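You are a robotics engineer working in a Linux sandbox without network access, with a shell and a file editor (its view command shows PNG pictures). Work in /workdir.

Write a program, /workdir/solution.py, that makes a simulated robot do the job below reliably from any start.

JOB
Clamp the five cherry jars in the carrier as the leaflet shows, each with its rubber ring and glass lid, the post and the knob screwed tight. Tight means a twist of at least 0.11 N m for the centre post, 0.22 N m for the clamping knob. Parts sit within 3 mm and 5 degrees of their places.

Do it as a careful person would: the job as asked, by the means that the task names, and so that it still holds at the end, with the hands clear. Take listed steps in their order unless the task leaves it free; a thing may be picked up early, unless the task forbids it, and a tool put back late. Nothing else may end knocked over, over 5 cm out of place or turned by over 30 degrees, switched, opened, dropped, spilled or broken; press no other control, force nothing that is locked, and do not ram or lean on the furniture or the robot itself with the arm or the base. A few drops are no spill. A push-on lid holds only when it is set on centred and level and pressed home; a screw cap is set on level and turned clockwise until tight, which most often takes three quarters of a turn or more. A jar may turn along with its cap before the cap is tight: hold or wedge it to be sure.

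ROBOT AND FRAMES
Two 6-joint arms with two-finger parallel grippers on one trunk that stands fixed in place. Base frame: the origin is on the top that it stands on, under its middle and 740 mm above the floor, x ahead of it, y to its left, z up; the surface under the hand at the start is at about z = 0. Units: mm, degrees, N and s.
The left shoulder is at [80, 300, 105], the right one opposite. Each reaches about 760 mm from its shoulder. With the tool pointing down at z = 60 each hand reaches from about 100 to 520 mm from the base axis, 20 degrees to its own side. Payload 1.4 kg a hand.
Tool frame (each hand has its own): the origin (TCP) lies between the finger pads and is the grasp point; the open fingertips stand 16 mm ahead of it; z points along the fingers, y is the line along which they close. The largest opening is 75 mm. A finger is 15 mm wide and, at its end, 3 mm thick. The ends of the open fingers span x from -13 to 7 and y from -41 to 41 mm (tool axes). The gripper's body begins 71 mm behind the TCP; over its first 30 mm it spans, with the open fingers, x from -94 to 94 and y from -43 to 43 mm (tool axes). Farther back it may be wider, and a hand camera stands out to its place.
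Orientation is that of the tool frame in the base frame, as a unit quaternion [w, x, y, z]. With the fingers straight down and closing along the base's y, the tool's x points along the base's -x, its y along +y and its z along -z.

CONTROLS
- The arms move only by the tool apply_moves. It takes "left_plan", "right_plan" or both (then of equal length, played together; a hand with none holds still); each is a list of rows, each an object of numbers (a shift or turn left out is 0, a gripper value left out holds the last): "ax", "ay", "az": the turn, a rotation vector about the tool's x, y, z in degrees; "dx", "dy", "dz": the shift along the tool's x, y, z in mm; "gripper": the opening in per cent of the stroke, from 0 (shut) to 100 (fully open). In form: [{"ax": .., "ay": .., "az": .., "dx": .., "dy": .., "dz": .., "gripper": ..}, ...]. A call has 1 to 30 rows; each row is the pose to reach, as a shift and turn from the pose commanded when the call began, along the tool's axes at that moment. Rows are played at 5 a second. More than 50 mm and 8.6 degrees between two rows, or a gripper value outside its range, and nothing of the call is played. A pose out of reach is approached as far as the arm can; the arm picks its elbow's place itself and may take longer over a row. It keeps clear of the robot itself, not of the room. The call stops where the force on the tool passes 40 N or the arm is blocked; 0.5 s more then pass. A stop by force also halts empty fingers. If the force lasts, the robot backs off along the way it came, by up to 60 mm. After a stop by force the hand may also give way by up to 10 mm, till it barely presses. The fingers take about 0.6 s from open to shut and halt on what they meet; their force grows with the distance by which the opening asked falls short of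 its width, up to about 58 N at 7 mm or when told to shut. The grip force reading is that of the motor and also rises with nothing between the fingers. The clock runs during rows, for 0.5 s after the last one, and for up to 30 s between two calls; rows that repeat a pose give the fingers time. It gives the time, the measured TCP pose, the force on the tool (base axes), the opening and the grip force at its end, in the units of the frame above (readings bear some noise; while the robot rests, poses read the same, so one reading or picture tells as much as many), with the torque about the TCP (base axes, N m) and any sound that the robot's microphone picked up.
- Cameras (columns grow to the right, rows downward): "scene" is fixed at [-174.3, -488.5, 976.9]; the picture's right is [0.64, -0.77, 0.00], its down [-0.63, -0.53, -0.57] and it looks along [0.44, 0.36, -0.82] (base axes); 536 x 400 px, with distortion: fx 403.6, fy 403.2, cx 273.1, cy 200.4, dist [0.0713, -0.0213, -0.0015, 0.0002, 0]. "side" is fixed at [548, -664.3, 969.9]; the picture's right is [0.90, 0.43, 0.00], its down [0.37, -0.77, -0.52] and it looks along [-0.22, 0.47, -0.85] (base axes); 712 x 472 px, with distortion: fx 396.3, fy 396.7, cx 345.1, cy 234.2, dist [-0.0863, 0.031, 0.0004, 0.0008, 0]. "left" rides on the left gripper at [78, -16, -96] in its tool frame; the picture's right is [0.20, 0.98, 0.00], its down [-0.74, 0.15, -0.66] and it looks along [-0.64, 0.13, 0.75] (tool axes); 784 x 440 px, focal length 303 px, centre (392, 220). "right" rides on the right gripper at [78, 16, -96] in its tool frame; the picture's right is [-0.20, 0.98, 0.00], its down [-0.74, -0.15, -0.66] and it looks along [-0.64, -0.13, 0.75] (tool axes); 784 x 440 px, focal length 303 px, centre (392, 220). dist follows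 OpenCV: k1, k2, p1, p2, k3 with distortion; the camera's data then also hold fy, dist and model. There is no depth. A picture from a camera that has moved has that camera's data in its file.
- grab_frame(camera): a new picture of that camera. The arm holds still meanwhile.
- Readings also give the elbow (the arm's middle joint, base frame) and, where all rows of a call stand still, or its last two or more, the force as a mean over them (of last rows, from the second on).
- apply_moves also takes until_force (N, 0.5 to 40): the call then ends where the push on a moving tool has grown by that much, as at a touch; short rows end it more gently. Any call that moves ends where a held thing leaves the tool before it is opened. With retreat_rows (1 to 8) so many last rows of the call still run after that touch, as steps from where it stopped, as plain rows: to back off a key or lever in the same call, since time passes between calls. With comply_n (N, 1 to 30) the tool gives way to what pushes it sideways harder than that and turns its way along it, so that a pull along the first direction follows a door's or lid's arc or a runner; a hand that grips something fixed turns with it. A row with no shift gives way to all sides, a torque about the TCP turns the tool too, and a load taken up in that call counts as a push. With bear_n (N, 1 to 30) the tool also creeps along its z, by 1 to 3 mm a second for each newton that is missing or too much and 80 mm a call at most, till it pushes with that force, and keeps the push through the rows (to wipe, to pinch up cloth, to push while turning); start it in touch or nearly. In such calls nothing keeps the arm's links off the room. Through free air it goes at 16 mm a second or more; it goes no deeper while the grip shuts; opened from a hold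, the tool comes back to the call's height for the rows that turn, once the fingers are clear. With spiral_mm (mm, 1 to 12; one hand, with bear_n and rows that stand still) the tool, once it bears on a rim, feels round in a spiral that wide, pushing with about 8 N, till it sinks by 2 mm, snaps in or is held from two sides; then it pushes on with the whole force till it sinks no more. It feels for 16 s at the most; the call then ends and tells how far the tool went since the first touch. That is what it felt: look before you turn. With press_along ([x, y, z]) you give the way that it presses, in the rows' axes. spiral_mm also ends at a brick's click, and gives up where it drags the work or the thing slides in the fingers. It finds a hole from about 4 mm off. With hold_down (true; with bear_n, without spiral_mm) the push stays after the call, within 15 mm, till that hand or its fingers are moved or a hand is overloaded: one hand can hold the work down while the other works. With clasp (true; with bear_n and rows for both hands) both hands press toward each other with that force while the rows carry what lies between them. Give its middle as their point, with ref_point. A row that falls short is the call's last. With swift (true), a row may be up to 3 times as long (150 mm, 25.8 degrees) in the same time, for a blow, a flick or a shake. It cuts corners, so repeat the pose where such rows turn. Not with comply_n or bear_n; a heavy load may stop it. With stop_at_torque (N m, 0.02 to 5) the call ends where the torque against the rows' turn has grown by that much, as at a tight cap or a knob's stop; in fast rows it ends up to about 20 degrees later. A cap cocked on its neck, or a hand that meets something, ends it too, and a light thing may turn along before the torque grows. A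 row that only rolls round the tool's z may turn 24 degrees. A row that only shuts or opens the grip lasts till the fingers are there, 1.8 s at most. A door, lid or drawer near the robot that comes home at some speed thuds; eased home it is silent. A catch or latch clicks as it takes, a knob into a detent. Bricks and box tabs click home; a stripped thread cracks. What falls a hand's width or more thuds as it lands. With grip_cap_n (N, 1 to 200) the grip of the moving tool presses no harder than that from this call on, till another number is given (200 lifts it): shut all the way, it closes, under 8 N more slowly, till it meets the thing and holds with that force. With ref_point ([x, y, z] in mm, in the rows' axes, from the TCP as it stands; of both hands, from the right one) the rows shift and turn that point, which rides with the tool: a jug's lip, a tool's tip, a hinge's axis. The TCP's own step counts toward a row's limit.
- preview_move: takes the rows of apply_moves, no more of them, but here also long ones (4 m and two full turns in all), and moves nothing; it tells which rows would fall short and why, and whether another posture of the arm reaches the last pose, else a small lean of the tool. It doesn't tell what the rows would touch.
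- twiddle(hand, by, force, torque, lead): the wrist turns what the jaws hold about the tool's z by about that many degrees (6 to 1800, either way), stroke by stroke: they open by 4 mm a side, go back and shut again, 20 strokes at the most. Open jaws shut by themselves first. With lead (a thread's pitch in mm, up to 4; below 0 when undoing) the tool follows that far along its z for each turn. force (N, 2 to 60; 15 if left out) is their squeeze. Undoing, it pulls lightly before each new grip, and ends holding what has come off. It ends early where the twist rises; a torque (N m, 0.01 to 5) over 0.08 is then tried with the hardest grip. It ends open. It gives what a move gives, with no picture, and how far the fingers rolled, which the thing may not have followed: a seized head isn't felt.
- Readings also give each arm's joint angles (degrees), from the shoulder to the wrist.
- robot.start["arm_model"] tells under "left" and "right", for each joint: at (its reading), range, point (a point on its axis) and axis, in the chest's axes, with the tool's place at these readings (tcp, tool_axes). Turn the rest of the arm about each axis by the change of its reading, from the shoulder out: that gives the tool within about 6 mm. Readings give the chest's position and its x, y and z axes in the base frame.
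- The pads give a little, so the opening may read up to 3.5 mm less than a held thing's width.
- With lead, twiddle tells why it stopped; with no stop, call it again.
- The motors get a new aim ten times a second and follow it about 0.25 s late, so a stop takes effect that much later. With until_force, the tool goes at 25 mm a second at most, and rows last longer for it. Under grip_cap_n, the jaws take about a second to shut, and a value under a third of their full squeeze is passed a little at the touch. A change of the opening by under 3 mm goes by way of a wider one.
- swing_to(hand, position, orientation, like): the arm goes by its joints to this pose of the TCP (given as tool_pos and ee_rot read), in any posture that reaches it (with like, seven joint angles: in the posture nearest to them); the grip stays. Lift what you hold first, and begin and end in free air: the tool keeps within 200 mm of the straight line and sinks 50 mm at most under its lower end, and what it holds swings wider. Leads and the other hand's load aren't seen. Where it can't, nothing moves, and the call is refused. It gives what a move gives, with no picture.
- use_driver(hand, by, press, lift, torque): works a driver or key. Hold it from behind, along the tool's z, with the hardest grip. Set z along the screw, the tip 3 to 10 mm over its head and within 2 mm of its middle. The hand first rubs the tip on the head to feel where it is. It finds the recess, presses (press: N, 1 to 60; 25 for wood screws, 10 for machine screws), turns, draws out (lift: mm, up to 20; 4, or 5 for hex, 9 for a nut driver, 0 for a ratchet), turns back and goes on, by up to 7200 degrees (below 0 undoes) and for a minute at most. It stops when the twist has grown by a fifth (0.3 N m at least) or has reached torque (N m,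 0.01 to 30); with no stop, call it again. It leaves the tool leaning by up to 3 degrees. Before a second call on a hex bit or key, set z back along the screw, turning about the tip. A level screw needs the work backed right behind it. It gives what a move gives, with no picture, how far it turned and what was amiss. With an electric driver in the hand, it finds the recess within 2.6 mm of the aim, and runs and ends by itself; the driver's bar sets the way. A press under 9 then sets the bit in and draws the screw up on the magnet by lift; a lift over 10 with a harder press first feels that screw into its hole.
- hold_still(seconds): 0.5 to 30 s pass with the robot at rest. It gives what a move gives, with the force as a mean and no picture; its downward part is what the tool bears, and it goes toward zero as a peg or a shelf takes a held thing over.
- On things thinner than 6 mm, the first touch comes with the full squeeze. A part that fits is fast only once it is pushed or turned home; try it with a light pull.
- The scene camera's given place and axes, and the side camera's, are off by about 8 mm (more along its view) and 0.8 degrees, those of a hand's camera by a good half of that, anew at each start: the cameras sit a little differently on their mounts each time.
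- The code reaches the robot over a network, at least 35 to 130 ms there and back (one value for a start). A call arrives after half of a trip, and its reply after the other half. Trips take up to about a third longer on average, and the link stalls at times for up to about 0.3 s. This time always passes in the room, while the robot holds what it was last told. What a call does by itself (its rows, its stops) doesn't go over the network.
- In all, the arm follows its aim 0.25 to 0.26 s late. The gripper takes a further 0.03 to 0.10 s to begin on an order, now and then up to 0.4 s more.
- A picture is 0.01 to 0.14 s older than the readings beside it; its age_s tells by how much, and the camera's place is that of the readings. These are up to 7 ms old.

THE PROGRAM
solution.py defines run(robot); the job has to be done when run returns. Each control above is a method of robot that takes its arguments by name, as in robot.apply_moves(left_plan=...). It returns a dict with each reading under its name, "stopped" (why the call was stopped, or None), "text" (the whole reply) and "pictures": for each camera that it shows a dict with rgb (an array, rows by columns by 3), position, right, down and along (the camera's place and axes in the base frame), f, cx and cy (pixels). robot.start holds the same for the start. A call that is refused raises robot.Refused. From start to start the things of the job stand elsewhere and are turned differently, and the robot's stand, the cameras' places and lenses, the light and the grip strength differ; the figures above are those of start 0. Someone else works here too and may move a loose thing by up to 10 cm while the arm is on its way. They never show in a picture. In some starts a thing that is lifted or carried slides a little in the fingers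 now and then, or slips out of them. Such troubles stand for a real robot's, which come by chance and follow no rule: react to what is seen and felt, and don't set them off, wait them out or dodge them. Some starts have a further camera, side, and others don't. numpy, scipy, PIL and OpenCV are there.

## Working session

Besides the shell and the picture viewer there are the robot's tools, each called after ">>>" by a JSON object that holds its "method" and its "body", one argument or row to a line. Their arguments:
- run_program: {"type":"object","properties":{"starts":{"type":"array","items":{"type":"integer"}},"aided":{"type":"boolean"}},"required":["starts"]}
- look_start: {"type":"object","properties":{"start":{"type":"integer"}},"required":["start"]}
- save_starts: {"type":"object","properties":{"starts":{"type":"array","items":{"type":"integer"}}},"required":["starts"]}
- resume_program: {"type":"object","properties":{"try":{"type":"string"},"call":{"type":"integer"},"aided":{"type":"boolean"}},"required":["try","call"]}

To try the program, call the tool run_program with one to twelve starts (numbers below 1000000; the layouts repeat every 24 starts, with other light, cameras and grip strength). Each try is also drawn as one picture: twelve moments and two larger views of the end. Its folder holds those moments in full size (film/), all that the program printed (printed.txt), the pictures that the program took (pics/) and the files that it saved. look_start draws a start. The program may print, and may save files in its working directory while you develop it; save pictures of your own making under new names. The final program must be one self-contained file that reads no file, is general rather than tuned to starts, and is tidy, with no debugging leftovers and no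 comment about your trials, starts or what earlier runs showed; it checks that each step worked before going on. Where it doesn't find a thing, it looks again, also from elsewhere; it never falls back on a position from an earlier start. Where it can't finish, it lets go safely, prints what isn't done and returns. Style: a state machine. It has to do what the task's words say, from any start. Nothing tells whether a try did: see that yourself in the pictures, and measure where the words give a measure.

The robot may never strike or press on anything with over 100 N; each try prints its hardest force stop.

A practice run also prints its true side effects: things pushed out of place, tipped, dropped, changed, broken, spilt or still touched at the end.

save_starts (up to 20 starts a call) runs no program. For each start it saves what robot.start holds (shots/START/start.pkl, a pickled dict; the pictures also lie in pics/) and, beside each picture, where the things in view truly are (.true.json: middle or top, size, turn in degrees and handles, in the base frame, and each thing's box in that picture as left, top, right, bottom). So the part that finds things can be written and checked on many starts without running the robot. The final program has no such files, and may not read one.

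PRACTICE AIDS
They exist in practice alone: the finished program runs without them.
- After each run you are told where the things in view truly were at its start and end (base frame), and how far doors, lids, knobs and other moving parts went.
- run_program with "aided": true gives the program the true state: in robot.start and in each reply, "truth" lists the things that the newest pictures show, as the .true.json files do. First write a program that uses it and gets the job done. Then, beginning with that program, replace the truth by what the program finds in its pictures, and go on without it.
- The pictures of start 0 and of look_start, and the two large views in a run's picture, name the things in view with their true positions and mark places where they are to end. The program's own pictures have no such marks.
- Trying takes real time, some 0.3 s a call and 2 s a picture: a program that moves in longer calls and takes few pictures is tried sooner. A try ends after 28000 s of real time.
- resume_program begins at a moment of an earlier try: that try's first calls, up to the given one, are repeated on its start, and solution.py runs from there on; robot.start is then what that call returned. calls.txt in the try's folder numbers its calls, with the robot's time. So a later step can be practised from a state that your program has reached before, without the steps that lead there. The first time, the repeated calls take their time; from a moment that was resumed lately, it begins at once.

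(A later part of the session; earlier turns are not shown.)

```bash
cd /workdir && cat src/i_grasp.py src/c_parts.py
```

```text
# ---------------------------------------------------------------- choosing grasps

class Grip(NamedTuple):
    width: float    # of the part between the pads
    tip: float      # height of the lowest fingertip over the part's underside
    depth: float    # where along the fingers the part's axis crosses the pads
    force: float
    over: float     # height of the hand above its grasp before it comes down
    lift: float     # straight up after the grasp
    mouth: float    # height above its place at which the part first meets what it fits on


GRIPS = {"post": Grip(18.5, 55, 3, 200, 25, 26, 6),
         "jar": Grip(56, 36, 4, 40, 48, 25, 14),
         "ring": Grip(5.5, .2, 14.5, 10, 25, 20, 7),
         "lid": Grip(56.6, 2.5, 11, 25, 28, 20, 7),
         "star": Grip(27, 8, 8, 40, 32, 20, 39),
         "washer": Grip(24, 2, 11.5, 25, 28, 20, 19),
         "knob": Grip(35.5, 10, 8, 40, 30, 20, 9)}
HOVER, ASKEW = 6., 4.5
YAW_STEP = 7.2
YAWS, PITCHES = np.arange(0, 360, YAW_STEP), np.array([-20., -10, 0, 8, 16, 24, 31, 38, 45, 52])
# A ring is held by its wall, and hooked over a jar's neck at a slant.
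WALL, SLANT, NECK = 25.75, 8., 9.


class Place(NamedTuple):
    """Where a part is to be put, in the frame of its holder (None for a halfway stop on the table)."""
    holder: Thing
    local: np.ndarray

    @property
    def pose(self):
        return self.local if self.holder is None else self.holder.pose @ self.local


class Plan(NamedTuple):
    merit: float
    arm: Arm
    thing: Thing
    grasp: np.ndarray
    place: Place


def grasp_of(kind, yaw, pitch, aside=0.):
    """Tool pose in a part's frame: the pads stay upright while the hand leans forward by pitch."""
    grip, (cosine, sine) = GRIPS[kind], polar(1, pitch)
    ahead = .06 * pitch
    height = grip.tip + (16 - grip.depth) * cosine + np.maximum((7 - ahead) * sine, (-4.4 - ahead) * sine)
    return turn(Z, yaw) @ shift(0, aside, height) @ turn(Y, -pitch) @ DOWN @ shift(-ahead, 0, -grip.depth)


def all_grasps(kind):
    """Table of grasps, with a column for each yaw."""
    return np.vstack([grasp_of(kind, *np.meshgrid(YAWS, PITCHES), aside) for aside in ((WALL, -WALL) if kind == "ring" else (0,))])


def fingertip(grasps):
    return apply(grasps, np.array([[0, 0, 15.]]))[..., 0, :]


def steadiness(kind):
    """Upright grasps are the surest."""
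    return 1 / (1 + (tilt_of(all_grasps(kind) @ DOWN) / 35) ** 2)


def yaw_merits(kind):
    """The fingers go beside a ring's tab and on the post's flats."""
    if kind == "ring":
        away = np.abs(bearing(fingertip(all_grasps(kind))))
        return (away > 36) * (1 - .1 * (away < 140))
    return 1 - .5 * (np.abs(wrap(YAWS - 30, 60)) > 12) * (kind == "post")


def landing(kind, place, grasps):
    """Tool poses that leave a part at a place; a ring's far side hangs low while the fingers are just over the neck."""
    if kind != "ring" or place.holder is None:
        return place.pose @ grasps
    towards = turn(Z, bearing(fingertip(grasps)))
    slanted = towards @ shift(WALL) @ turn(Y, -SLANT) @ shift(-WALL) @ inv(towards) @ grasps
    return place.pose @ shift(z=NECK - apply(slanted, finger_points(GRIPS[kind].width))[..., 2].min(-1)) @ slanted


def turns_of(kind):
    """The turns with which a part is equally right in its place."""
    return {"ring": YAWS[:1], "star": YAWS[::10]}.get(kind, YAWS)


def approach_gap(kind):
    return min(GRIPS[kind].width + (14 if kind == "ring" else 24), OPEN)


def release_gap(kind):
    return GRIPS[kind].width + 10


def resting(pose):
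    """The pose in which a thing is grasped: upright, unless it is clearly askew."""
    return pose if tilt_of(pose) > ASKEW else upright(pose[:3, 3], yaw_of(pose))


def merits(room, tools, heights):
    """How well, from 0 to 1, the arm fits at each tool pose and so far above it."""
    qs = room.arm.joints_for(shift(z=np.array(heights, float))[:, None] @ tools.reshape(-1, 4, 4))
    slack = joint_room(qs).min(0)
    result, reached = np.zeros(len(slack)), slack > 1.5
    if reached.any():
        clear = room.clearance(qs[:, reached]).reshape(len(heights), -1).min(0)
        result[reached] = (clear > 1.5) * (1 - np.exp(-np.abs(clear) / 8)) * (1 - np.exp(-slack[reached] / 4))
    return result.reshape(tools.shape[:-2])


def room_at(scene, arm, thing, pose, gap):
    """The room around a hand that takes or leaves a thing at a pose."""
    snug = [other for other in scene.things if other is thing or norm((other.at - pose[:3, 3])[:2]) < 15]
    return Room(scene, arm, gap, snug, gone=[thing], empty=True)


def pick_merits(scene, arm, thing, pose):
    grip, room = GRIPS[thing.kind], room_at(scene, arm, thing, pose, approach_gap(thing.kind))
    tools = resting(pose) @ all_grasps(thing.kind)
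    return merits(room, tools, (0, grip.lift, grip.over)) * (fingertip(tools)[..., 2] >= np.percentile(fingertip(tools)[..., 2], 70) if thing.kind == "ring" and tilt_of(pose) > ASKEW else 1)


def place_merits(scene, arm, thing, place, grasps):
    top = HOVER + 2 + GRIPS[thing.kind].mouth * (place.holder is not None)
    room = room_at(scene, arm, thing, place.pose, release_gap(thing.kind))
    return merits(room, landing(thing.kind, place, grasps), (0, top / 2, top))


def best_turn(kind, table):
    """A table of grasp merits at a place, given that the part may be turned as suits the grasp."""
    return np.max([np.roll(table, -round(angle / YAW_STEP), 1) for angle in turns_of(kind)], 0)


def best_plan(table, arm, thing, place):
    index = np.unravel_index(table.argmax(), table.shape)
    return Plan(table[index], arm, thing, all_grasps(thing.kind)[index], place)


def free_spots(scene, thing, target):
    """A few bare spots on the table that suit the arms nearest to a thing and to its target."""
    grid = np.reshape(np.meshgrid(np.arange(130., 450, 20), np.arange(-460., 461, 20), [0.]), (3, -1)).T
    columns = np.vstack([MAST, scene.rack] + [columns_of(other.kind, other.pose) for other in scene.things if other is not thing])
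    room = np.minimum(to_columns(grid[None], columns)[0], to_easel(scene.leaflet, grid)) - RADIUS[thing.kind]
    cost = 400 * np.exp(-room / 25)
    for point in (thing.at, target):
        base = min(map(base_of, SIDE), key=lambda base: norm(base - point))
        cost += np.abs(norm((grid - base)[:, :2]) - 300)
    for _ in range(4):
        best = cost.argmin()
        if room[best] > 12:
            yield grid[best]
        cost[norm(grid - grid[best]) < 90] = np.inf


def relay_plan(scene, thing, picks, seats):
    """The best way to bring a thing to a spot on the table from where it can go on to its place."""
    kind, plans = thing.kind, []
    for spot in free_spots(scene, thing, scene.one("carrier").at):
        there = {arm: pick_merits(scene, arm, thing, upright(spot)) for arm in picks}
        for steps, yaw in enumerate(YAWS[:len(YAWS) // len(turns_of(kind))]):
            turned = {arm: np.roll(table, -steps, 1) for arm, table in there.items()}
            onward = max((turned[arm] * yaw_merits(kind) * seats[arm]).max() for arm in seats)
            plans += [best_plan(picks[arm] * best_turn(kind, turned[arm]) * steadiness(kind) ** .2 * onward * (.1 if kind == "post" else .55),
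                                arm, thing, Place(None, upright(spot, yaw))) for arm in picks]
    return plans


def plan_for(scene, things, places):
    """Arm, thing and grasp for the hardest of some places, or None."""
    kind, arms = things[0].kind, scene.arms.values()
    choices = [{arm: steadiness(kind) * best_turn(kind, place_merits(scene, arm, things[0], place, all_grasps(kind)))
                for arm in arms} for place in places]
    place, seats = min(zip(places, choices), key=lambda choice: max(table.max() for table in choice[1].values()))
    picks = {thing: {arm: pick_merits(scene, arm, thing, thing.pose) * yaw_merits(kind) for arm in arms} for thing in things}
    plans = [best_plan(picks[thing][arm] * seats[arm], arm, thing, place) for thing in things for arm in arms]
    if max(plan.merit for plan in plans) < .5:
        thing = max(things, key=lambda thing: max((table * steadiness(kind)).max() for table in picks[thing].values()))
        plans += relay_plan(scene, thing, picks[thing], seats)
    plan = max(plans, key=lambda plan: plan.merit)
    return plan if plan.merit > 0 else None


class Stroke(NamedTuple):
    """How an arm turns a screwed part: its grasp, and the hand's yaws at which a stroke may begin and end."""
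    merit: float
    arm: Arm
    grasp: np.ndarray
    first: float
    last: float


def stroke_for(scene, thing):
    """The arm and lean that give the longest stroke."""
    kind, strokes = thing.kind, []
    for arm in scene.arms.values():
        room = room_at(scene, arm, thing, thing.pose, release_gap(kind) + 4)
        table = merits(room, upright(thing.at) @ all_grasps(kind), (-2 * (kind == "knob"), 0))
        entry = merits(room, upright(thing.at) @ all_grasps(kind), (GRIPS[kind].over * .6,)) > 0
        for steps in range(3, 28):
            window = np.min([np.roll(table, step, 1) for step in range(steps + 1)], 0) * entry
            worth = np.minimum(window, .45) * steadiness(kind) * (steps if kind == "knob" else min(steps, 9) + steps / 2)
            pitch, yaw = np.unravel_index(worth.argmax(), worth.shape)
            strokes.append(Stroke(worth.max(), arm, grasp_of(kind, 0., PITCHES[pitch]), YAWS[yaw], YAWS[yaw] - steps * YAW_STEP))
    return max(strokes, key=lambda stroke: stroke.merit)


# ---------------------------------------------------------------- the parts, each in a frame at the middle of its underside

FIVE = np.arange(5) * 72.
POCKET_RADIUS, RACK_HEIGHT = 66., 16.
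POCKETS = polar(POCKET_RADIUS, FIVE).T

SOLIDS = {
    "carrier": [Tube(103, 0, 8, step=5), Tube(3.7, 8, 14.2)] + [Tube(32.1, 8, 22, 29, at, 4) for at in POCKETS],
    "jar": [Filling(25.6, 4, 61.2), Filling(19.5, 61.2, 70), Glass(28, 0, 65), Glass(22.2, 65, 72.5)],
    "ring": [Tube(28.5, 0, 3, 23), Prism(bar(26.5, 37.5, 11.7), 0, 3, 1.5)],
    "lid": [Tube(28.5, 0, 13)],
    "star": [Tube(14.05, 4.3, 24, 4.5)] + [Prism(bar(10, POCKET_RADIUS, 13.8, angle), 4.3, 6.7, 5) for angle in FIVE]
            + [Tube(11.8, 1.5, 6.8, 0, at, 3) for at in POCKETS],
    "washer": [Tube(12, 0, 10, 4.1, step=1.5)],
    "knob": [Tube(18.2, 12.7, 24, step=2), Tube(10.7, 0, 12.7, step=2)],
    "stand": [Tube(27.8, 0, 7), Tube(20, 7, 24, 11.7)],
    "post": [Prism(polar(10.5, np.arange(0, 360, 60)).T, 0, 79), Tube(3.65, 79, 123.7, step=2)],
}
# Upright columns (x, y, radius, top) that cover each kind.
COLUMNS = {
    "carrier": [(0, 0, 103, 8), (0, 0, 4, 14.5)] + [(*at, 32.5, 22) for at in POCKETS],
    "jar": [(0, 0, 28, 66), (0, 0, 22.5, 75)],
    "ring": [(0, 0, 28.5, 3), (32, 0, 7.5, 3)],
    "lid": [(0, 0, 28.5, 13)],
    "star": [(0, 0, 14, 24)] + [(*polar(r, angle), width, 7) for angle in FIVE
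                                for r, width in ((24, 7), (36, 7), (48, 7), (66, 11.5))],
    "washer": [(0, 0, 12, 10)],
    "knob": [(0, 0, 18.5, 24)],
    "stand": [(0, 0, 28, 7), (0, 0, 20, 24)],
    "post": [(0, 0, 10.5, 79), (0, 0, 5, 124)],
}
RADIUS = {kind: max(np.hypot(x, y) + radius for x, y, radius, _ in columns) for kind, columns in COLUMNS.items()}
RADIUS["ring"] = 29.
HEIGHT = {kind: max(column[3] for column in columns) for kind, columns in COLUMNS.items()}
COUNT = {kind: 5 if kind in ("jar", "ring", "lid") else 1 for kind in SOLIDS}
# The turn after which a kind looks the same again; 0 for round ones.
PERIOD = dict.fromkeys(SOLIDS, 0) | {"carrier": 72, "ring": 360, "star": 72, "post": 60}
# How much less sharp than usual a kind's outline is, and how much later than its nearness suggests it is measured.
VAGUE = {"jar": 2, "stand": 2, "lid": 1.5, "post": 1.5, "knob": 1.5, "star": 1.3}
TRICKY = {"post": 4, "jar": 2, "stand": 2, "knob": 1.5, "washer": 1.5}
```

```bash
cd /workdir && cat src/a_kin.py src/b_solids.py src/h_body.py
```

```text
"""Clamp five cherry jars in their carrier: post, jars, rings, lids, star, washer, knob.

Units are mm and degrees; poses are 4x4 matrices in the base frame unless said otherwise.
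"""
from enum import Enum
from typing import NamedTuple

import cv2
import numpy as np
from scipy.sparse.csgraph import dijkstra
from scipy.spatial.transform import Rotation

# ---------------------------------------------------------------- poses

UP = np.array([0., 0., 1.])
X, Y, Z = 0, 1, 2


def turn(axis, angle):
    """Pose (or stack of poses) that turns about a coordinate axis."""
    a = np.radians(angle)
    i, j = (axis + 1) % 3, (axis + 2) % 3
    T = np.tile(np.eye(4), np.shape(a) + (1, 1))
    T[..., i, i] = T[..., j, j] = np.cos(a)
    T[..., j, i] = np.sin(a)
    T[..., i, j] = -np.sin(a)
    return T


def shift(x=0., y=0., z=0.):
    """Pose (or stack of poses) that shifts."""
    p = np.stack(np.broadcast_arrays(x, y, z), -1)
    T = np.tile(np.eye(4), p.shape[:-1] + (1, 1))
    T[..., :3, 3] = p
    return T


def pose_of(v):
    """Pose from a shift and a rotation vector."""
    T = shift(*v[:3])
    T[:3, :3] = cv2.Rodrigues(np.radians(np.asarray(v[3:], float)))[0]
    return T


def vector_of(T):
    """Shift and rotation vector of a pose."""
    return np.concatenate([T[..., :3, 3], Rotation.from_matrix(T[..., :3, :3]).as_rotvec(degrees=True)], -1)


def inv(T):
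    return np.linalg.inv(T)


def apply(T, points):
    return points @ np.swapaxes(T[..., :3, :3], -1, -2) + T[..., None, :3, 3]


def nudged(T, v):
    """Pose T shifted and turned about its own origin by v, in the outer axes."""
    out = pose_of(np.r_[0, 0, 0, v[3:]]) @ T
    out[:3, 3] = T[:3, 3] + v[:3]
    return out


def difference(A, B):
    """The v for which nudged(B, v) is A."""
    v = vector_of(A @ inv(B))
    v[..., :3] = A[..., :3, 3] - B[..., :3, 3]
    return v


def adjoint(T):
    """Matrix that takes a small step in T's axes into the outer axes."""
    A = np.kron(np.eye(2), T[:3, :3])
    A[:3, 3:] = np.radians(np.cross(T[:3, 3], T[:3, :3].T).T)
    return A


def norm(v):
    return np.linalg.norm(v, axis=-1)


def wrap(angle, period=360.):
    return (angle + period / 2) % period - period / 2


def polar(radius, angle):
    return radius * np.array([np.cos(np.radians(angle)), np.sin(np.radians(angle))])


def bearing(v):
    return np.degrees(np.arctan2(v[..., 1], v[..., 0]))


def yaw_of(T):
    return bearing(T[..., :3, 0])


def tilt_of(T):
    return np.degrees(np.arccos(np.clip(T[..., 2, 2], -1, 1)))


def upright(p, yaw=0.):
    return shift(*p) @ turn(Z, yaw)


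# ---------------------------------------------------------------- arm kinematics

SIDE = {"left": 1, "right": -1}
OTHER = {"left": "right", "right": "left"}
DOWN = turn(Y, 180)
WRIST_TO_TCP = np.array([44., 0., 166.3])
UPPER_ARM, FOREARM, WRIST_LINK = 264., np.array([245., 60.]), 74.
Q_LOW = np.array([-140., -85., 8., -88., -88., -118.])
Q_HIGH = np.array([140., 115., 172., 88., 88., 118.])
CAMERA = pose_of([78.2, 16.2, -96.5, -29.501, -36.25, 96.817])


def base_of(hand):
    return np.array([60., 300. * SIDE[hand], 105.])


def joints_of(hand, reading):
    """The six joint angles, signed as for the right arm."""
    m = -SIDE[hand]
    return np.array([m * reading[0], reading[1], reading[3], reading[4], m * (reading[5] - 90), m * reading[6]])


def links(hand, q):
    """Frames of the six joints and of the tool."""
    q = np.asarray(q, float)
    frames = [shift(*base_of(hand)) @ turn(Z, q[..., 0])]
    frames.append(frames[-1] @ shift(20) @ turn(Y, q[..., 1]))
    frames.append(frames[-1] @ shift(z=UPPER_ARM) @ turn(Y, q[..., 2] - 90))
    frames.append(frames[-1] @ shift(FOREARM[0], 0, FOREARM[1]) @ turn(Y, q[..., 3] - 90))
    frames.append(frames[-1] @ shift(z=-WRIST_LINK) @ turn(X, -q[..., 4]))
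    frames.append(frames[-1] @ turn(Z, -q[..., 5]))
    frames.append(frames[-1] @ DOWN @ shift(*WRIST_TO_TCP))
    return frames


def forward(hand, q):
    return links(hand, q)[-1]


def inverse(hand, T):
    """Joint angles for a tool pose (or a stack of them); NaN where it is too far."""
    w = T[..., :3, 3] - T[..., :3, :3] @ WRIST_TO_TCP - base_of(hand)
    q1 = bearing(w)
    M = turn(Z, -q1) @ T @ DOWN
    q5 = np.arcsin(np.clip(M[..., 1, 2], -1, 1))
    q6 = -np.arctan2(M[..., 1, 0], M[..., 1, 1])
    pitch = np.arctan2(M[..., 0, 2], M[..., 2, 2])
    out = np.hypot(w[..., 0], w[..., 1]) - 20 + WRIST_LINK * np.sin(pitch)
    up = w[..., 2] + WRIST_LINK * np.cos(pitch)
    fore = norm(FOREARM)
    c = (out ** 2 + up ** 2 - UPPER_ARM ** 2 - fore ** 2) / (2 * UPPER_ARM * fore)
    elbow = np.arccos(np.where(np.abs(c) < 1, c, np.nan))
    q2 = np.arctan2(out, up) - np.arctan2(fore * np.sin(elbow), UPPER_ARM + fore * np.cos(elbow))
    q3 = elbow + np.arctan2(FOREARM[1], FOREARM[0])
    return np.degrees(np.stack([np.radians(q1), q2, q3, pitch + np.pi - q2 - q3, q5, q6], -1))


def joint_room(q):
    """Degrees to the nearest joint limit; a nearly stretched elbow counts as one."""
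    room = np.minimum((q - Q_LOW).min(-1), (Q_HIGH - q).min(-1))
    return np.nan_to_num(np.minimum(room, q[..., 2] - 30), nan=-99.)


# ---------------------------------------------------------------- solids

class Tube:
    """Upright cylinder, with or without a bore."""

    def __init__(self, radius, bottom, top, bore=0., at=(0., 0.), step=2.5):
        self.radius, self.bottom, self.top, self.bore, self.step = radius, bottom, top, bore, step
        self.at = np.array([at[0], at[1], 0.])

    def hit(self, eye, rays):
        """Multiple of each ray at which it meets the solid; inf for a miss."""
        eye = eye - self.at
        down = np.where(np.abs(rays[:, 2]) < 1e-9, 1e-9, rays[:, 2])
        low, high = (self.bottom - eye[2]) / down, (self.top - eye[2]) / down
        flat = (rays[:, :2] ** 2).sum(1) + 1e-12
        mid = -(rays[:, :2] @ eye[:2]) / flat
        offset = mid ** 2 - eye[:2] @ eye[:2] / flat
        half = np.sqrt(np.maximum(offset + self.radius ** 2 / flat, 0))
        enter = np.maximum(np.minimum(low, high), mid - half)
        leave = np.minimum(np.maximum(low, high), mid + half)
        half = np.sqrt(np.maximum(offset + self.bore ** 2 / flat, 0))
        enter = np.where(np.abs(enter - mid) < half, mid + half, enter)
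        return np.where((enter < leave) & (enter > 0), enter, np.inf)

    def edges(self, eye):
        """Points and tangents of the rims and of the sides as seen from eye."""
        points, tangents = [], []
        for radius in (self.radius, self.bore):
            count = max(int(2 * np.pi * radius / self.step), 20) if radius else 0
            x, y = polar(1, np.linspace(1, 361, count, endpoint=False))
            for z in (self.bottom, self.top):
                points.append(np.c_[radius * x, radius * y, np.full(count, z)])
                tangents.append(np.c_[-y, x, 0 * x])
        eye = eye - self.at
        half = np.degrees(np.arccos(min(self.radius / (norm(eye[:2]) + 1e-9), 1)))
        for angle in (bearing(eye) - half, bearing(eye) + half):
            foot = polar(self.radius, angle)
            side = segment([*foot, self.bottom], [*foot, self.top], self.step)
            points.append(side[0])
            tangents.append(side[1])
        return np.vstack(points) + self.at, np.vstack(tangents)


class Glass(Tube):
    """A cylinder that has edges but hides nothing."""

    def hit(self, eye, rays):
        return np.full(len(rays), np.inf)


class Filling(Tube):
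    """A cylinder behind glass, of which only the silhouette shows."""


class Prism:
    """Upright prism on a convex, anticlockwise polygon."""

    def __init__(self, corners, bottom, top, step=2.5):
        corners = np.array(corners, float)
        sides = np.roll(corners, -1, 0) - corners
        self.normals = np.vstack([np.c_[sides[:, 1], -sides[:, 0], 0 * sides[:, 0]] / norm(sides)[:, None], UP, -UP])
        self.offsets = np.r_[(self.normals[:-2, :2] * corners).sum(1), top, -bottom]
        lines = [segment([*a, z0], [*b, z1], step) for a, side in zip(corners, sides)
                 for b, z0, z1 in ((a + side, bottom, bottom), (a + side, top, top), (a, bottom, top))]
        self.lines = tuple(np.vstack(part) for part in zip(*lines))

    def hit(self, eye, rays):
        slope = rays @ self.normals.T
        slope = np.where(np.abs(slope) < 1e-9, 1e-9, slope)
        cut = (self.offsets - self.normals @ eye) / slope
        enter, leave = np.where(slope < 0, cut, -np.inf).max(1), np.where(slope > 0, cut, np.inf).min(1)
        return np.where((enter < leave) & (enter > 0), enter, np.inf)

    def edges(self, eye):
        return self.lines


def segment(a, b, step):
    """Evenly spaced points between a and b, and their tangents."""
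    a, b = np.array(a, float), np.array(b, float)
    count = max(int(norm(b - a) / step), 1)
    return a + np.outer((np.arange(count) + .5) / count, b - a), np.tile((b - a) / norm(b - a), (count, 1))


def bar(start, end, width, angle=0.):
    """Corners of a rectangle that runs outward in the direction angle."""
    along, across = polar(1, angle), polar(width / 2, angle + 90)
    return [start * along - across, end * along - across, end * along + across, start * along + across]


def first_hit(solids, eye, rays):
    return np.min([solid.hit(eye, rays) for solid in solids], 0)


# ---------------------------------------------------------------- moving

ROW_KEYS = ("dx", "dy", "dz", "ax", "ay", "az")


class Trouble(Exception):
    """A step did not go as planned."""


def paced(hand, qs, steps):
    """Rows along a run of postures, each at most its step (mm) long, with a gentle start and end."""
    if not np.isfinite(qs).all():
        raise Trouble("a pose is out of reach")
    poses = forward(hand, qs)
    moves = vector_of(inv(poses[:-1]) @ poses[1:])
    steps = np.broadcast_to(steps, len(qs))
    lengths = np.maximum(norm(moves[:, :3]), 5.6 * norm(moves[:, 3:])) / np.minimum(steps[:-1], steps[1:])
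    along = np.r_[0, np.cumsum(lengths + 1e-6)]
    weights = np.ones(int(along[-1]) + 3)
    weights[[0, -2, -1]] = .5, .5, 0
    stops = np.cumsum(weights) / weights.sum() * along[-1]
    return np.stack([np.interp(stops, along, joint) for joint in qs.T], 1)


class Body:
    """The robot's controls, in terms of where the tools truly are."""

    def __init__(self, robot, scene):
        self.robot, self.scene = robot, scene
        self.take(robot.start)

    def take(self, reply):
        self.reply = reply
        for hand, arm in self.scene.arms.items():
            read = shift(*reply[hand + "_tool_pos"])
            read[:3, :3] = Rotation.from_quat(np.roll(reply[hand + "_ee_rot"], -1)).as_matrix()
            arm.moved_to(inverse(hand, read))
            arm.gap = reply[hand + "_finger_gap"]
        return reply

    def attempt(self, arm, qs, gap=None, **options):
        """Play one row for each posture and return why that was stopped, if it was.

        The rows count from the measured pose, which takes out any lasting lag of the soft joints.
        """
        aim = forward(arm.hand, arm.q)
        for start in range(0, len(qs), 30):
            poses = forward(arm.hand, qs[start:start + 30])
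            rows = [dict(zip(ROW_KEYS, map(float, step))) for step in vector_of(inv(aim) @ poses)]
            if gap is not None:
                rows = [dict(row, gripper=min(100 * gap / OPEN, 100.)) for row in rows]
            try:
                stopped = self.take(self.robot.apply_moves(**{arm.hand + "_plan": rows}, **options))["stopped"]
            except self.robot.Refused as refusal:
                raise Trouble(f"a move was refused: {refusal}")
            if stopped:
                return stopped
            aim = poses[-1]
        return None

    def play(self, arm, qs, gap=None, **options):
        stopped = self.attempt(arm, qs, gap, **options)
        if stopped:
            raise Trouble(stopped)

    def glide(self, arm, pose, step=15.):
        """Move the tool in a straight line."""
        start = arm.pose
        way = difference(pose, start)
        qs = arm.joints_for(np.array([nudged(start, part * way) for part in np.linspace(0, 1, 9)]))
        self.play(arm, paced(arm.hand, qs, step))

    def settle(self, arm, pose, within, tries=2):
        """Correct the tool's place while the readings put it more than so many mm off."""
        for _ in range(tries):
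            if norm(difference(pose, arm.pose)[:3]) > within:
                self.glide(arm, pose)

    def sweep(self, arm, goal):
        """Go straight to a posture, high above the table."""
        self.play(arm, paced(arm.hand, np.linspace(arm.q, goal, 20), 44))

    def travel(self, arm, goal, short=0., gap=None):
        """Go to a posture by a clear way, or stop so far short of it."""
        room = Room(self.scene, arm, gap=max(gap or 0, arm.gap))
        qs = room.route(arm.q, goal) if np.isfinite(goal).all() else None
        if qs is None:
            raise Trouble("there is no clear way")
        if short:
            left = norm(forward(arm.hand, qs)[:, :3, 3] - forward(arm.hand, goal)[:3, 3]) + effort(qs, goal) / 4
            qs = qs[:max(np.argmax(left < 1.25 * short), 1)]
        if len(qs) > 1:
            self.play(arm, paced(arm.hand, qs, np.clip(room.clearance(qs), 10, 30 if arm.held else 42)), gap)

    def rise(self, arm, height):
        """Go up as far as may be, leaning within the plane of the fingers where the joints need that."""
        leans = turn(Y, np.array([0.] if arm.held else [0, 7, -7, 14, -14, 22, -22]))
        ends = (shift(z=height * np.array([1, .75, .5, .25]))[:, None] @ arm.pose @ leans).reshape(-1, 4, 4)
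        qs, room = arm.joints_for(ends), Room(self.scene, arm)
        fine = (joint_room(qs) > 1) & (room.clearance(qs) > min(room.clearance(arm.q)[0] - 3, 3))
        fine = fine if fine.any() else joint_room(qs) > 0
        if fine.any():
            self.glide(arm, ends[fine.argmax()], 9)

    def grip(self, arm, gap, force=200.):
        self.attempt(arm, np.tile(arm.q, (2, 1)), gap, grip_cap_n=force)

    def shoot(self, arm):
        return self.robot.grab_frame(camera=arm.hand)["pictures"][arm.hand]["rgb"]
```

```bash
cd /workdir && cat src/d_picture.py src/e_belief.py
```

```text
# ---------------------------------------------------------------- pictures and outline fitting

FOCAL, CENTRE, SIZE = 303.2, np.array([391.5, 219.5]), np.array([784, 440])
MIRROR = np.diag([1., -1., 1., 1.])


def project(points):
    return points[..., :2] / np.maximum(points[..., 2:], 1) * FOCAL + CENTRE


def rays_of(pixels):
    return np.c_[(pixels - CENTRE) / FOCAL, np.ones(len(pixels))]


def sample(image, pixels):
    pixels = pixels.astype(np.float32)
    return cv2.remap(image, pixels[..., 0], pixels[..., 1], cv2.INTER_LINEAR)


def blurred(image, sigma):
    return cv2.GaussianBlur(image, (0, 0), sigma)


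def ramp(x, zero, one):
    return np.clip((x - zero) / (one - zero), 0, 1)


# How much a pixel looks like each kind, from its log redness, blueness and lightness against the table's.
COLOURS = {
    "ring": lambda red, blue, light: ramp(red, .25, .85) * ramp(blue, -.1, -.28),
    "jar": lambda red, blue, light: ramp(red, .04, .36) * ramp(light, -.15, -.6) * ramp(blue, -.24, -.13),
    "lid": lambda red, blue, light: ramp(red, -.01, -.27) * ramp(blue, .25, .08),
    "star": lambda red, blue, light: ramp(blue, .05, .68),
    "washer": lambda red, blue, light: ramp(blue, -.07, -.48) * ramp(red, .5, .35),
    "knob": lambda red, blue, light: ramp(light, -.5, -1.7) * ramp(np.abs(red), .45, .28) * ramp(blue, .4, .2),
    "stand": lambda red, blue, light: ramp(red, .03, .19) * ramp(red, .45, .3) * ramp(blue, 0, -.1) * ramp(blue, -.45, -.3),
}


class Picture:
    """A hand camera's picture, with the maps that outlines are matched against."""

    def __init__(self, rgb, table_tint=None):
        self.smooth = blurred(rgb.astype(np.float32), .7)
        log = np.log(self.smooth + 6)
        red, blue, light = log[..., 0] - log[..., 1], log[..., 2] - log[..., 1], log.mean(2)
        bright = light > np.percentile(light, 40)
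        self.tint = np.array([np.median(red[bright]), np.median(blue[bright])])
        tint = self.tint if table_tint is None else table_tint.astype(np.float32)
        self.colour = red - tint[0], blue - tint[1], light - np.median(light[bright])
        self.hidden = np.zeros(light.shape, bool)
        root = blurred(np.log(self.smooth + 40), .6)
        gx, gy = cv2.Scharr(root, -1, 1, 0) / 32, cv2.Scharr(root, -1, 0, 1) / 32
        energy = (gx ** 2 + gy ** 2).mean(2)
        floor = 5 * np.percentile(energy, 35) + 3e-5
        self.maps = {("edges", 0): np.dstack([(gx ** 2 - gy ** 2).mean(2), 2 * (gx * gy).mean(2)])
                     / (energy + floor)[..., None]}

    def map(self, kind, blur=0):
        """Likeness to a kind's colour, or for "edges" the doubled direction of the edges."""
        if (kind, blur) not in self.maps:
            self.maps[kind, blur] = blurred(self.map(kind), blur) if blur else COLOURS[kind](*self.colour)
        return self.maps[kind, blur]

    def shows(self, points):
        """Which points (camera frame) lie in the picture and beside the fingers."""
        pixels = project(points)
        inside = (points[:, 2] > 20) & (np.abs(pixels - CENTRE) < SIZE / 2 - 5).all(1)
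        column, row = np.clip(pixels, 0, SIZE - 1).astype(int).T
        return inside & ~self.hidden[row, column]


class Outline:
    """The visible edge points of a kind at pose T in the camera frame; others are (kind, pose) that may hide it."""

    def __init__(self, picture, kind, T, others=()):
        self.picture, self.kind, self.T = picture, kind, T
        solids, eye = SOLIDS[kind], inv(T)[:3, 3]
        edges = [solid.edges(eye) for solid in solids]
        points, tangents = (np.vstack(part) for part in zip(*edges))
        veiled = np.repeat([isinstance(solid, Filling) for solid in solids], [len(edge[0]) for edge in edges])
        index = np.flatnonzero(first_hit(solids, eye, points - eye) > 1 - .6 / norm(points - eye))
        whole = len(index)
        index = index[picture.shows(apply(T, points[index]))]
        for other, pose in others:
            rays = apply(T, points[index]) @ pose[:3, :3]
            index = index[first_hit(SOLIDS[other], inv(pose)[:3, 3], rays) > 1]
        self.share = len(index) / max(whole, 1)
        pixels = project(apply(T, points[index]))
        along = project(apply(T, points[index] + .1 * tangents[index])) - pixels
        normals = along[:, ::-1] * [1, -1] / (norm(along)[:, None] + 1e-9)
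        behind, ahead = (np.isfinite(first_hit(solids, eye, rays_of(pixels + k * normals) @ T[:3, :3])) for k in (-.4, .4))
        normals[ahead & ~behind] *= -1
        keep = (behind != ahead) | ~veiled[index]
        self.index, self.points, self.pixels, self.normals = index[keep], points[index[keep]], pixels[keep], normals[keep]
        self.coloured = (behind != ahead)[keep] & (kind in COLOURS)

    def moved(self, steps, every=1):
        """Pixels of the points under each of several small steps (shift and turn in the thing's axes)."""
        points = self.points[::every]
        return project(apply(self.T, points + steps[:, None, :3] + np.cross(np.radians(steps[:, None, 3:]), points)))

    def support(self, pixels, blur, every=1):
        """How well the picture bears out the outline at these pixels: (edge, colour) between 0 and 1."""
        normals, coloured = self.normals[::every], self.coloured[::every]
        doubled = np.c_[normals[:, 0] ** 2 - normals[:, 1] ** 2, 2 * normals.prod(1)]
        edge = (sample(self.picture.map("edges", blur), pixels) * doubled).sum(2).mean(1)
        if not coloured.any():
            return edge, edge
        likeness, reach = self.picture.map(self.kind, blur), max(blur, 2.) * normals[coloured]
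        pixels = pixels[:, coloured]
        return edge, (sample(likeness, pixels - reach) - sample(likeness, pixels + reach)).mean(1)

    def offsets(self, reach):
        """Distance along each normal to the picture's edge, and whether there is one."""
        steps = np.arange(-reach - 2, reach + 2.01, .5)
        line = self.pixels[:, None] + steps[:, None] * self.normals[:, None]
        along = (self.normals[:, ::-1] * [1, -1])[:, None]
        profile = sum(sample(self.picture.smooth, line + k * along) for k in (-1, 0, 1)) / 3
        slope = norm(profile[:, 2:] - profile[:, :-2])
        before, here, after = slope[:, 2:-4], slope[:, 3:-3], slope[:, 4:-2]
        merit = np.sqrt(here) * (here >= before) * (here >= after) * (here > 4) * np.exp(-.5 * (steps[4:-4] / reach) ** 2)
        if self.coloured.any():
            likeness = sample(self.picture.map(self.kind), line)
            fall = likeness[:, :-8] - likeness[:, 8:] + likeness[:, 2:-6] - likeness[:, 6:-2]
            merit = np.where(self.coloured[:, None], merit * np.where(fall > .25, fall, 0), merit)
        best = np.arange(len(merit)), merit.argmax(1)
        bend = np.minimum(before[best] - 2 * here[best] + after[best], -1e-6)
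        return steps[4:-4][best[1]] + .25 * np.clip((before[best] - after[best]) / bend, -2, 2), merit[best] > 0

    def jacobian(self):
        """Pixels that each point moves along its normal for a small step."""
        depth = apply(self.T, self.points)[:, 2:]
        push = np.c_[self.normals * FOCAL, -((self.pixels - CENTRE) * self.normals).sum(1)] / depth @ self.T[:3, :3]
        return np.c_[push, np.radians(np.cross(self.points, push))]


def root_of(covariance):
    values, vectors = np.linalg.eigh(covariance)
    return vectors * np.sqrt(np.maximum(values, 0))


def search(outline, root):
    """Coarse to fine sampling for the best step; steps are root @ (standard normal draws)."""
    rng = np.random.default_rng(0)
    every = len(outline.points) // 120 + 1
    mean, spread = np.zeros(6), 1.3 * np.eye(6)
    for _ in range(9):
        draws = mean + rng.normal(size=(300, 6)) @ spread.T
        pixels = outline.moved(draws @ root.T, every)
        scatter = np.sqrt(pixels.var(0).mean())
        if scatter < .6:
            break
        blur = int(2 ** np.clip(np.round(np.log2(scatter / 2.5)), 0, 3))
        edge, colour = outline.support(pixels, blur, every)
        elite = draws[np.argsort(.002 * norm(draws) ** 2 - edge - colour)[:16]]
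        mean = (elite[:4].mean(0) + elite.mean(0)) / 2
        spread = root_of(.8 * np.cov(elite.T) + .12 * spread @ spread.T)
    return root @ mean


class Fit:
    """Pose of a kind in a picture, from a guess T and its covariance in the thing's axes.

    step leads from T to the pose found; information and pull state what the picture alone says about the step.
    """

    EDGE_NOISE, COMMON_NOISE = .5, np.array([.2, .2, .3])

    def __init__(self, picture, kind, T, covariance, others=()):
        self.edge = self.colour = self.quality = self.surprise = self.agreement = 0.
        self.outline = Outline(picture, kind, T, others)
        if not self.in_view:
            return
        root = root_of(covariance)
        self.step = search(self.outline, root)
        for reach in (3., 2.5, 2., 1.5, 1.5):
            self.outline = Outline(picture, kind, T @ pose_of(self.step), others)
            if not self.in_view:
                return
            self.refine(root, reach)
        self.edge, self.colour = (score[0] for score in self.outline.support(self.outline.pixels[None], 0))
        self.quality = min(self.edge, self.colour)

    @property
    def in_view(self):
        return len(self.outline.points) > 20 and self.outline.share > .2

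    @property
    def good(self):
        return self.edge > .45 and self.colour > .1 and self.agreement > .3 and self.surprise < 10 * self.agreement

    @property
    def absent(self):
        return self.outline.share > .6 and len(self.outline.points) > 20 and min(self.edge / .4, self.colour / .07) < 1

    def refine(self, root, reach):
        """One robust Gauss-Newton step; a common shift and swell of the outline are allowed for."""
        outline = self.outline
        offsets, found = outline.offsets(reach)
        own = outline.jacobian()
        vague = VAGUE.get(outline.kind, 1)
        J = np.c_[own, np.c_[outline.normals, outline.coloured] * self.COMMON_NOISE * vague]
        wanted, miss = offsets + own @ self.step, offsets
        spacing = np.median(norm(np.diff(outline.pixels, axis=0)))
        for _ in range(3):
            weight = found * min(spacing / 5, 1) / (vague * self.EDGE_NOISE * (1 + (miss / (.6 * reach)) ** 2)) ** 2
            H, g = J.T @ (J * weight[:, None]), J.T @ (weight * wanted)
            common = np.linalg.inv(H[6:, 6:] + np.eye(3))
            self.information = H[:6, :6] - H[:6, 6:] @ common @ H[6:, :6]
            self.pull = g[:6] - H[:6, 6:] @ common @ g[6:]
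            draw = np.linalg.solve(np.eye(6) + root.T @ self.information @ root, root.T @ self.pull)
            self.step = root @ draw
            miss = wanted - J @ np.r_[self.step, common @ (g[6:] - H[6:, :6] @ self.step)]
        self.surprise = norm(draw)
        self.agreement = np.mean(found & (np.abs(miss) < .7))


# ---------------------------------------------------------------- the hand's own fingers in its camera

FINGER_RIM = np.array([[5.29, 24.3, -59.53], [6.79, 22.54, -48.18], [6.62, 7.36, -11.44], [6.45, 2.75, 15.26],
                       [6.94, -.05, 15.62], [-4.44, -.04, 15.76], [-17.15, 0., 1.76], [-40.16, 1.53, -23.67],
                       [-50.96, 2.27, -35.73]])
FINGER_ROOT = np.array([[7, 0, -72], [7, 25, -72], [-94, 0, -60], [-94, 25, -60], [-70, 0, -48]])
PALM = np.array([[x, y, z] for x in (-94, 9) for y in (-62, 62) for z in (-66, -90)])


def nominal_mount(hand):
    return CAMERA if hand == "right" else MIRROR @ CAMERA @ np.diag([-1., 1., 1., 1.])


def finger_mask(mount, gap):
    """The pixels that the hand covers in its own camera."""
    mask = np.zeros(SIZE[::-1], np.uint8)
    finger = np.vstack([FINGER_RIM, FINGER_ROOT]) + [0, gap / 2, 0]
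    for part in (finger[2:8], finger[[0, 1, 2, 7, 8, 9, 10, 11, 12, 13]], PALM):
        for side in (1, -1):
            pixels = project(apply(inv(mount), part * [1, side, 1]))
            cv2.fillConvexPoly(mask, cv2.convexHull(np.round(pixels).astype(np.int32)), 1)
    return cv2.dilate(mask, np.ones((9, 9), np.uint8)) > 0


def find_mount(hand, pictures, gap):
    """Where the camera truly sits on the hand, from the outline of the open fingers."""
    grey = np.mean([np.log(picture.smooth.mean(2) + 20) for picture in pictures], 0)
    rim = FINGER_RIM + [0, gap / 2, 0]
    lines = [segment(*(rim[i:i + 2] * [1, side, 1])[::side], 2.2) for side in (1, -1) for i in range(1, len(rim) - 1)]
    points, tangents = (np.vstack(part) for part in zip(*lines))

    def pixels(mounts, along=0.):
        return project(apply(inv(mounts), points + along * tangents))

    nominal = nominal_mount(hand)
    along = pixels(nominal, .01) - pixels(nominal)
    normals = along[:, ::-1] * [-1, 1] / norm(along)[:, None]
    mounts = shift(*np.reshape(np.meshgrid(*[np.arange(-16, 16.1, 1.5)] * 3), (3, -1))) @ nominal
    soft, at = blurred(grey, 1.5), pixels(mounts)
    contrast = (sample(soft, at + 3 * normals) - sample(soft, at - 3 * normals)).mean(1)
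    error = difference(mounts[contrast.argmax()], nominal)
    prior = np.diag(1 / np.array([6, 6, 6, .35, .35, .35]) ** 2)
    for reach in (6, 4, 3, 2, 2, 2):
        at = pixels(nudged(nominal, error))
        steps = np.arange(-reach - 1, reach + 1.01, .25)
        profile = np.exp(sample(grey, at[:, None] + steps[:, None] * normals[:, None]))
        slope = profile[:, 4:] - profile[:, :-4]
        peak = np.maximum(slope - .8 * slope.max(1, keepdims=True), 0) + 1e-9
        offsets = peak @ steps[2:-2] / peak.sum(1)
        J = np.stack([((pixels(nudged(nominal, error + .01 * d)) - at) * normals).sum(1) / .01 for d in np.eye(6)], 1)
        weight = (slope.max(1) > 12) / (.3 * (1 + (3 * offsets / reach) ** 2)) ** 2
        error += np.linalg.solve(J.T @ (J * weight[:, None]) + prior, J.T @ (weight * offsets) - prior @ error)
    return nudged(nominal, error)


# ---------------------------------------------------------------- what is believed about arms and things

class Belief:
    """Kalman filter over small errors. Each owner has some slots and takes its corrections itself."""

    def __init__(self):
        self.covariance = np.zeros((0, 0))
        self.owners = []

    def enrol(self, owner, count):
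        self.owners.append(owner)
        self.covariance = np.pad(self.covariance, (0, count))
        return np.arange(len(self.covariance) - count, len(self.covariance))

    def dismiss(self, owner):
        self.owners.remove(owner)
        self.covariance = np.delete(np.delete(self.covariance, owner.slots, 0), owner.slots, 1)
        for other in self.owners:
            other.slots = other.slots - len(owner.slots) * (other.slots[0] > owner.slots[0])

    def age(self, slots, keep, noise):
        """Keep so much of the old errors in these slots and add new ones."""
        self.covariance[slots] *= keep
        self.covariance[:, slots] *= keep
        self.covariance[np.ix_(slots, slots)] += noise

    def spread(self, A):
        return A @ self.covariance @ A.T

    def update(self, A, information, pull):
        cross = self.covariance @ A.T
        gain = cross @ np.linalg.inv(np.eye(len(A)) + information @ A @ cross)
        self.covariance -= gain @ information @ cross.T
        self.covariance = (self.covariance + self.covariance.T) / 2
        correction = gain @ pull
        for owner in self.owners:
            owner.correct(correction[owner.slots])


class Arm:
    """Where a tool truly is, given its motors' readings."""

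    # Joint zeros, joint gains, sag under weight, shift and tilt of the base, shift of the tool, and a passing rest.
    ZERO, GAIN, SAG, BASE, TOOL, REST = (slice(6 * i, 6 * i + 6) for i in range(6))
    MEAN = np.array([0, .45, .5, .5, 0, 0, 0, 0, 0, 0, -.3, 0, 0, 0, 0, 0, 0, 0,
                     3, 0, -.5, 0, -.9, 0, 0, 0, 0, 0, 0, 0, 0, 0, 0, 0, 0, 0])
    SIGMA = np.array([.6, .6, .7, 2.2, 2, 2.2, .15, .3, .3, .3, .3, .2, 0, .5, .5, 1, 1.5, 0,
                      12, 8, 2.5, .25, .4, 0, .7, .7, .9, .15, .15, .1, .7, .7, .7, .22, .22, .18])
    USUAL = np.array([0., 24.7, 75., 80., 0., 0.])

    def __init__(self, belief, hand):
        self.belief, self.hand, self.errors = belief, hand, self.MEAN.astype(float)
        self.slots = belief.enrol(self, len(self.MEAN))
        self.q, self.gap, self.held = self.USUAL, 75., None
        self.mount, self.tints = nominal_mount(hand), []
        self.usual_levers = self.levers(self.USUAL)
        belief.age(self.slots, 0, np.diag(self.SIGMA ** 2))

    def trust_usual_posture(self):
        """The readings are about right for the TCP's place in the usual posture."""
        read = forward(self.hand, self.USUAL)
        A = (adjoint(shift(*-read[:3, 3])) @ self.jacobian(self.USUAL))[:3]
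        self.belief.update(A, np.eye(3) / 2.5 ** 2, (read - self.true_pose(self.USUAL))[:3, 3] / 2.5 ** 2)

    def correct(self, correction):
        self.errors = self.errors + correction

    def axes(self, q):
        """Direction of each joint's axis, a point on it, and the tool's pose."""
        frames = links(self.hand, q)
        directions = [sign * frame[..., :3, axis] for frame, axis, sign
                      in zip(frames, (Z, Y, Y, Y, X, Z), (1, 1, 1, 1, -1, -1))]
        return np.stack(directions, -2), np.stack([frame[..., :3, 3] for frame in frames[:6]], -2), frames[6]

    def levers(self, q):
        """Lever of the hand's weight about each joint, in units of 300 mm."""
        directions, origins, tool = self.axes(q)
        return np.cross(apply(tool, np.array([[-40., 0., -90.]])) - origins, directions)[..., 2] / 300

    def terms(self, q):
        return np.ones_like(q), np.radians(q - self.USUAL), self.levers(q) - self.usual_levers

    def joint_errors(self, q):
        return sum(term * self.errors[part] for term, part in zip(self.terms(q), (self.ZERO, self.GAIN, self.SAG)))

    def outer_errors(self):
        """Small poses before and after the chain of joints."""
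        base = shift(*base_of(self.hand))
        return base @ pose_of(self.errors[self.BASE]) @ inv(base), pose_of(self.errors[self.TOOL] + self.errors[self.REST])

    def true_links(self, q):
        before, after = self.outer_errors()
        frames = [before @ frame for frame in links(self.hand, q + self.joint_errors(q))]
        return frames[:6] + [frames[6] @ after]

    def true_pose(self, q):
        return self.true_links(q)[6]

    def joints_for(self, T):
        """The readings at which the tool truly is at T."""
        before, after = self.outer_errors()
        q = inverse(self.hand, inv(before) @ T @ inv(after))
        return q - self.joint_errors(q - self.errors[self.ZERO])

    @property
    def pose(self):
        return self.true_pose(self.q)

    @property
    def camera(self):
        return self.pose @ self.mount

    def jacobian(self, q=None):
        q = self.q if q is None else q
        directions, origins, tool = self.axes(q)
        turns = np.c_[np.radians(np.cross(origins, directions)), directions].T
        J = np.zeros((6, len(self.belief.covariance)))
        J[:, self.slots] = np.hstack([turns * term for term in self.terms(q)]
                                     + [adjoint(shift(*base_of(self.hand))), adjoint(tool), adjoint(tool)])
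        return J

    def moved_to(self, q):
        keep = np.exp(-norm(q - self.q) / 20 - .02)
        self.errors[self.REST] *= keep
        self.belief.age(self.slots[self.REST], keep, np.diag((1 - keep ** 2) * self.SIGMA[self.REST] ** 2))
        self.q = q


class Thing:
    """A part or other object; its pose is kept in the frame of what carries it (None for the table)."""

    def __init__(self, belief, kind, pose, sigma, parent=None):
        self.belief, self.kind = belief, kind
        self.slots = belief.enrol(self, 6)
        self.credit, self.seen, self.placed = 0., False, False
        self.put(pose, sigma, parent)

    def put(self, local, sigma, parent=None):
        """Start afresh at a pose in the parent's frame; sigma is along the parent's axes."""
        self.local, self.parent = local, parent
        self.belief.age(self.slots, 0, self.noise(sigma))

    def noise(self, sigma):
        A = np.kron(np.eye(2), self.local[:3, :3].T)
        return A @ np.diag(np.square(sigma)) @ A.T

    def loosen(self, sigma):
        self.belief.age(self.slots, 1, self.noise(sigma))

    def correct(self, correction):
        self.local = self.local @ pose_of(correction)

    @property
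    def pose(self):
        return self.local if self.parent is None else self.parent.pose @ self.local

    @property
    def at(self):
        return self.pose[:3, 3]

    def jacobian(self):
        J = np.zeros((6, len(self.belief.covariance))) if self.parent is None else self.parent.jacobian()
        J[:, self.slots] += adjoint(self.pose)
        return J
```

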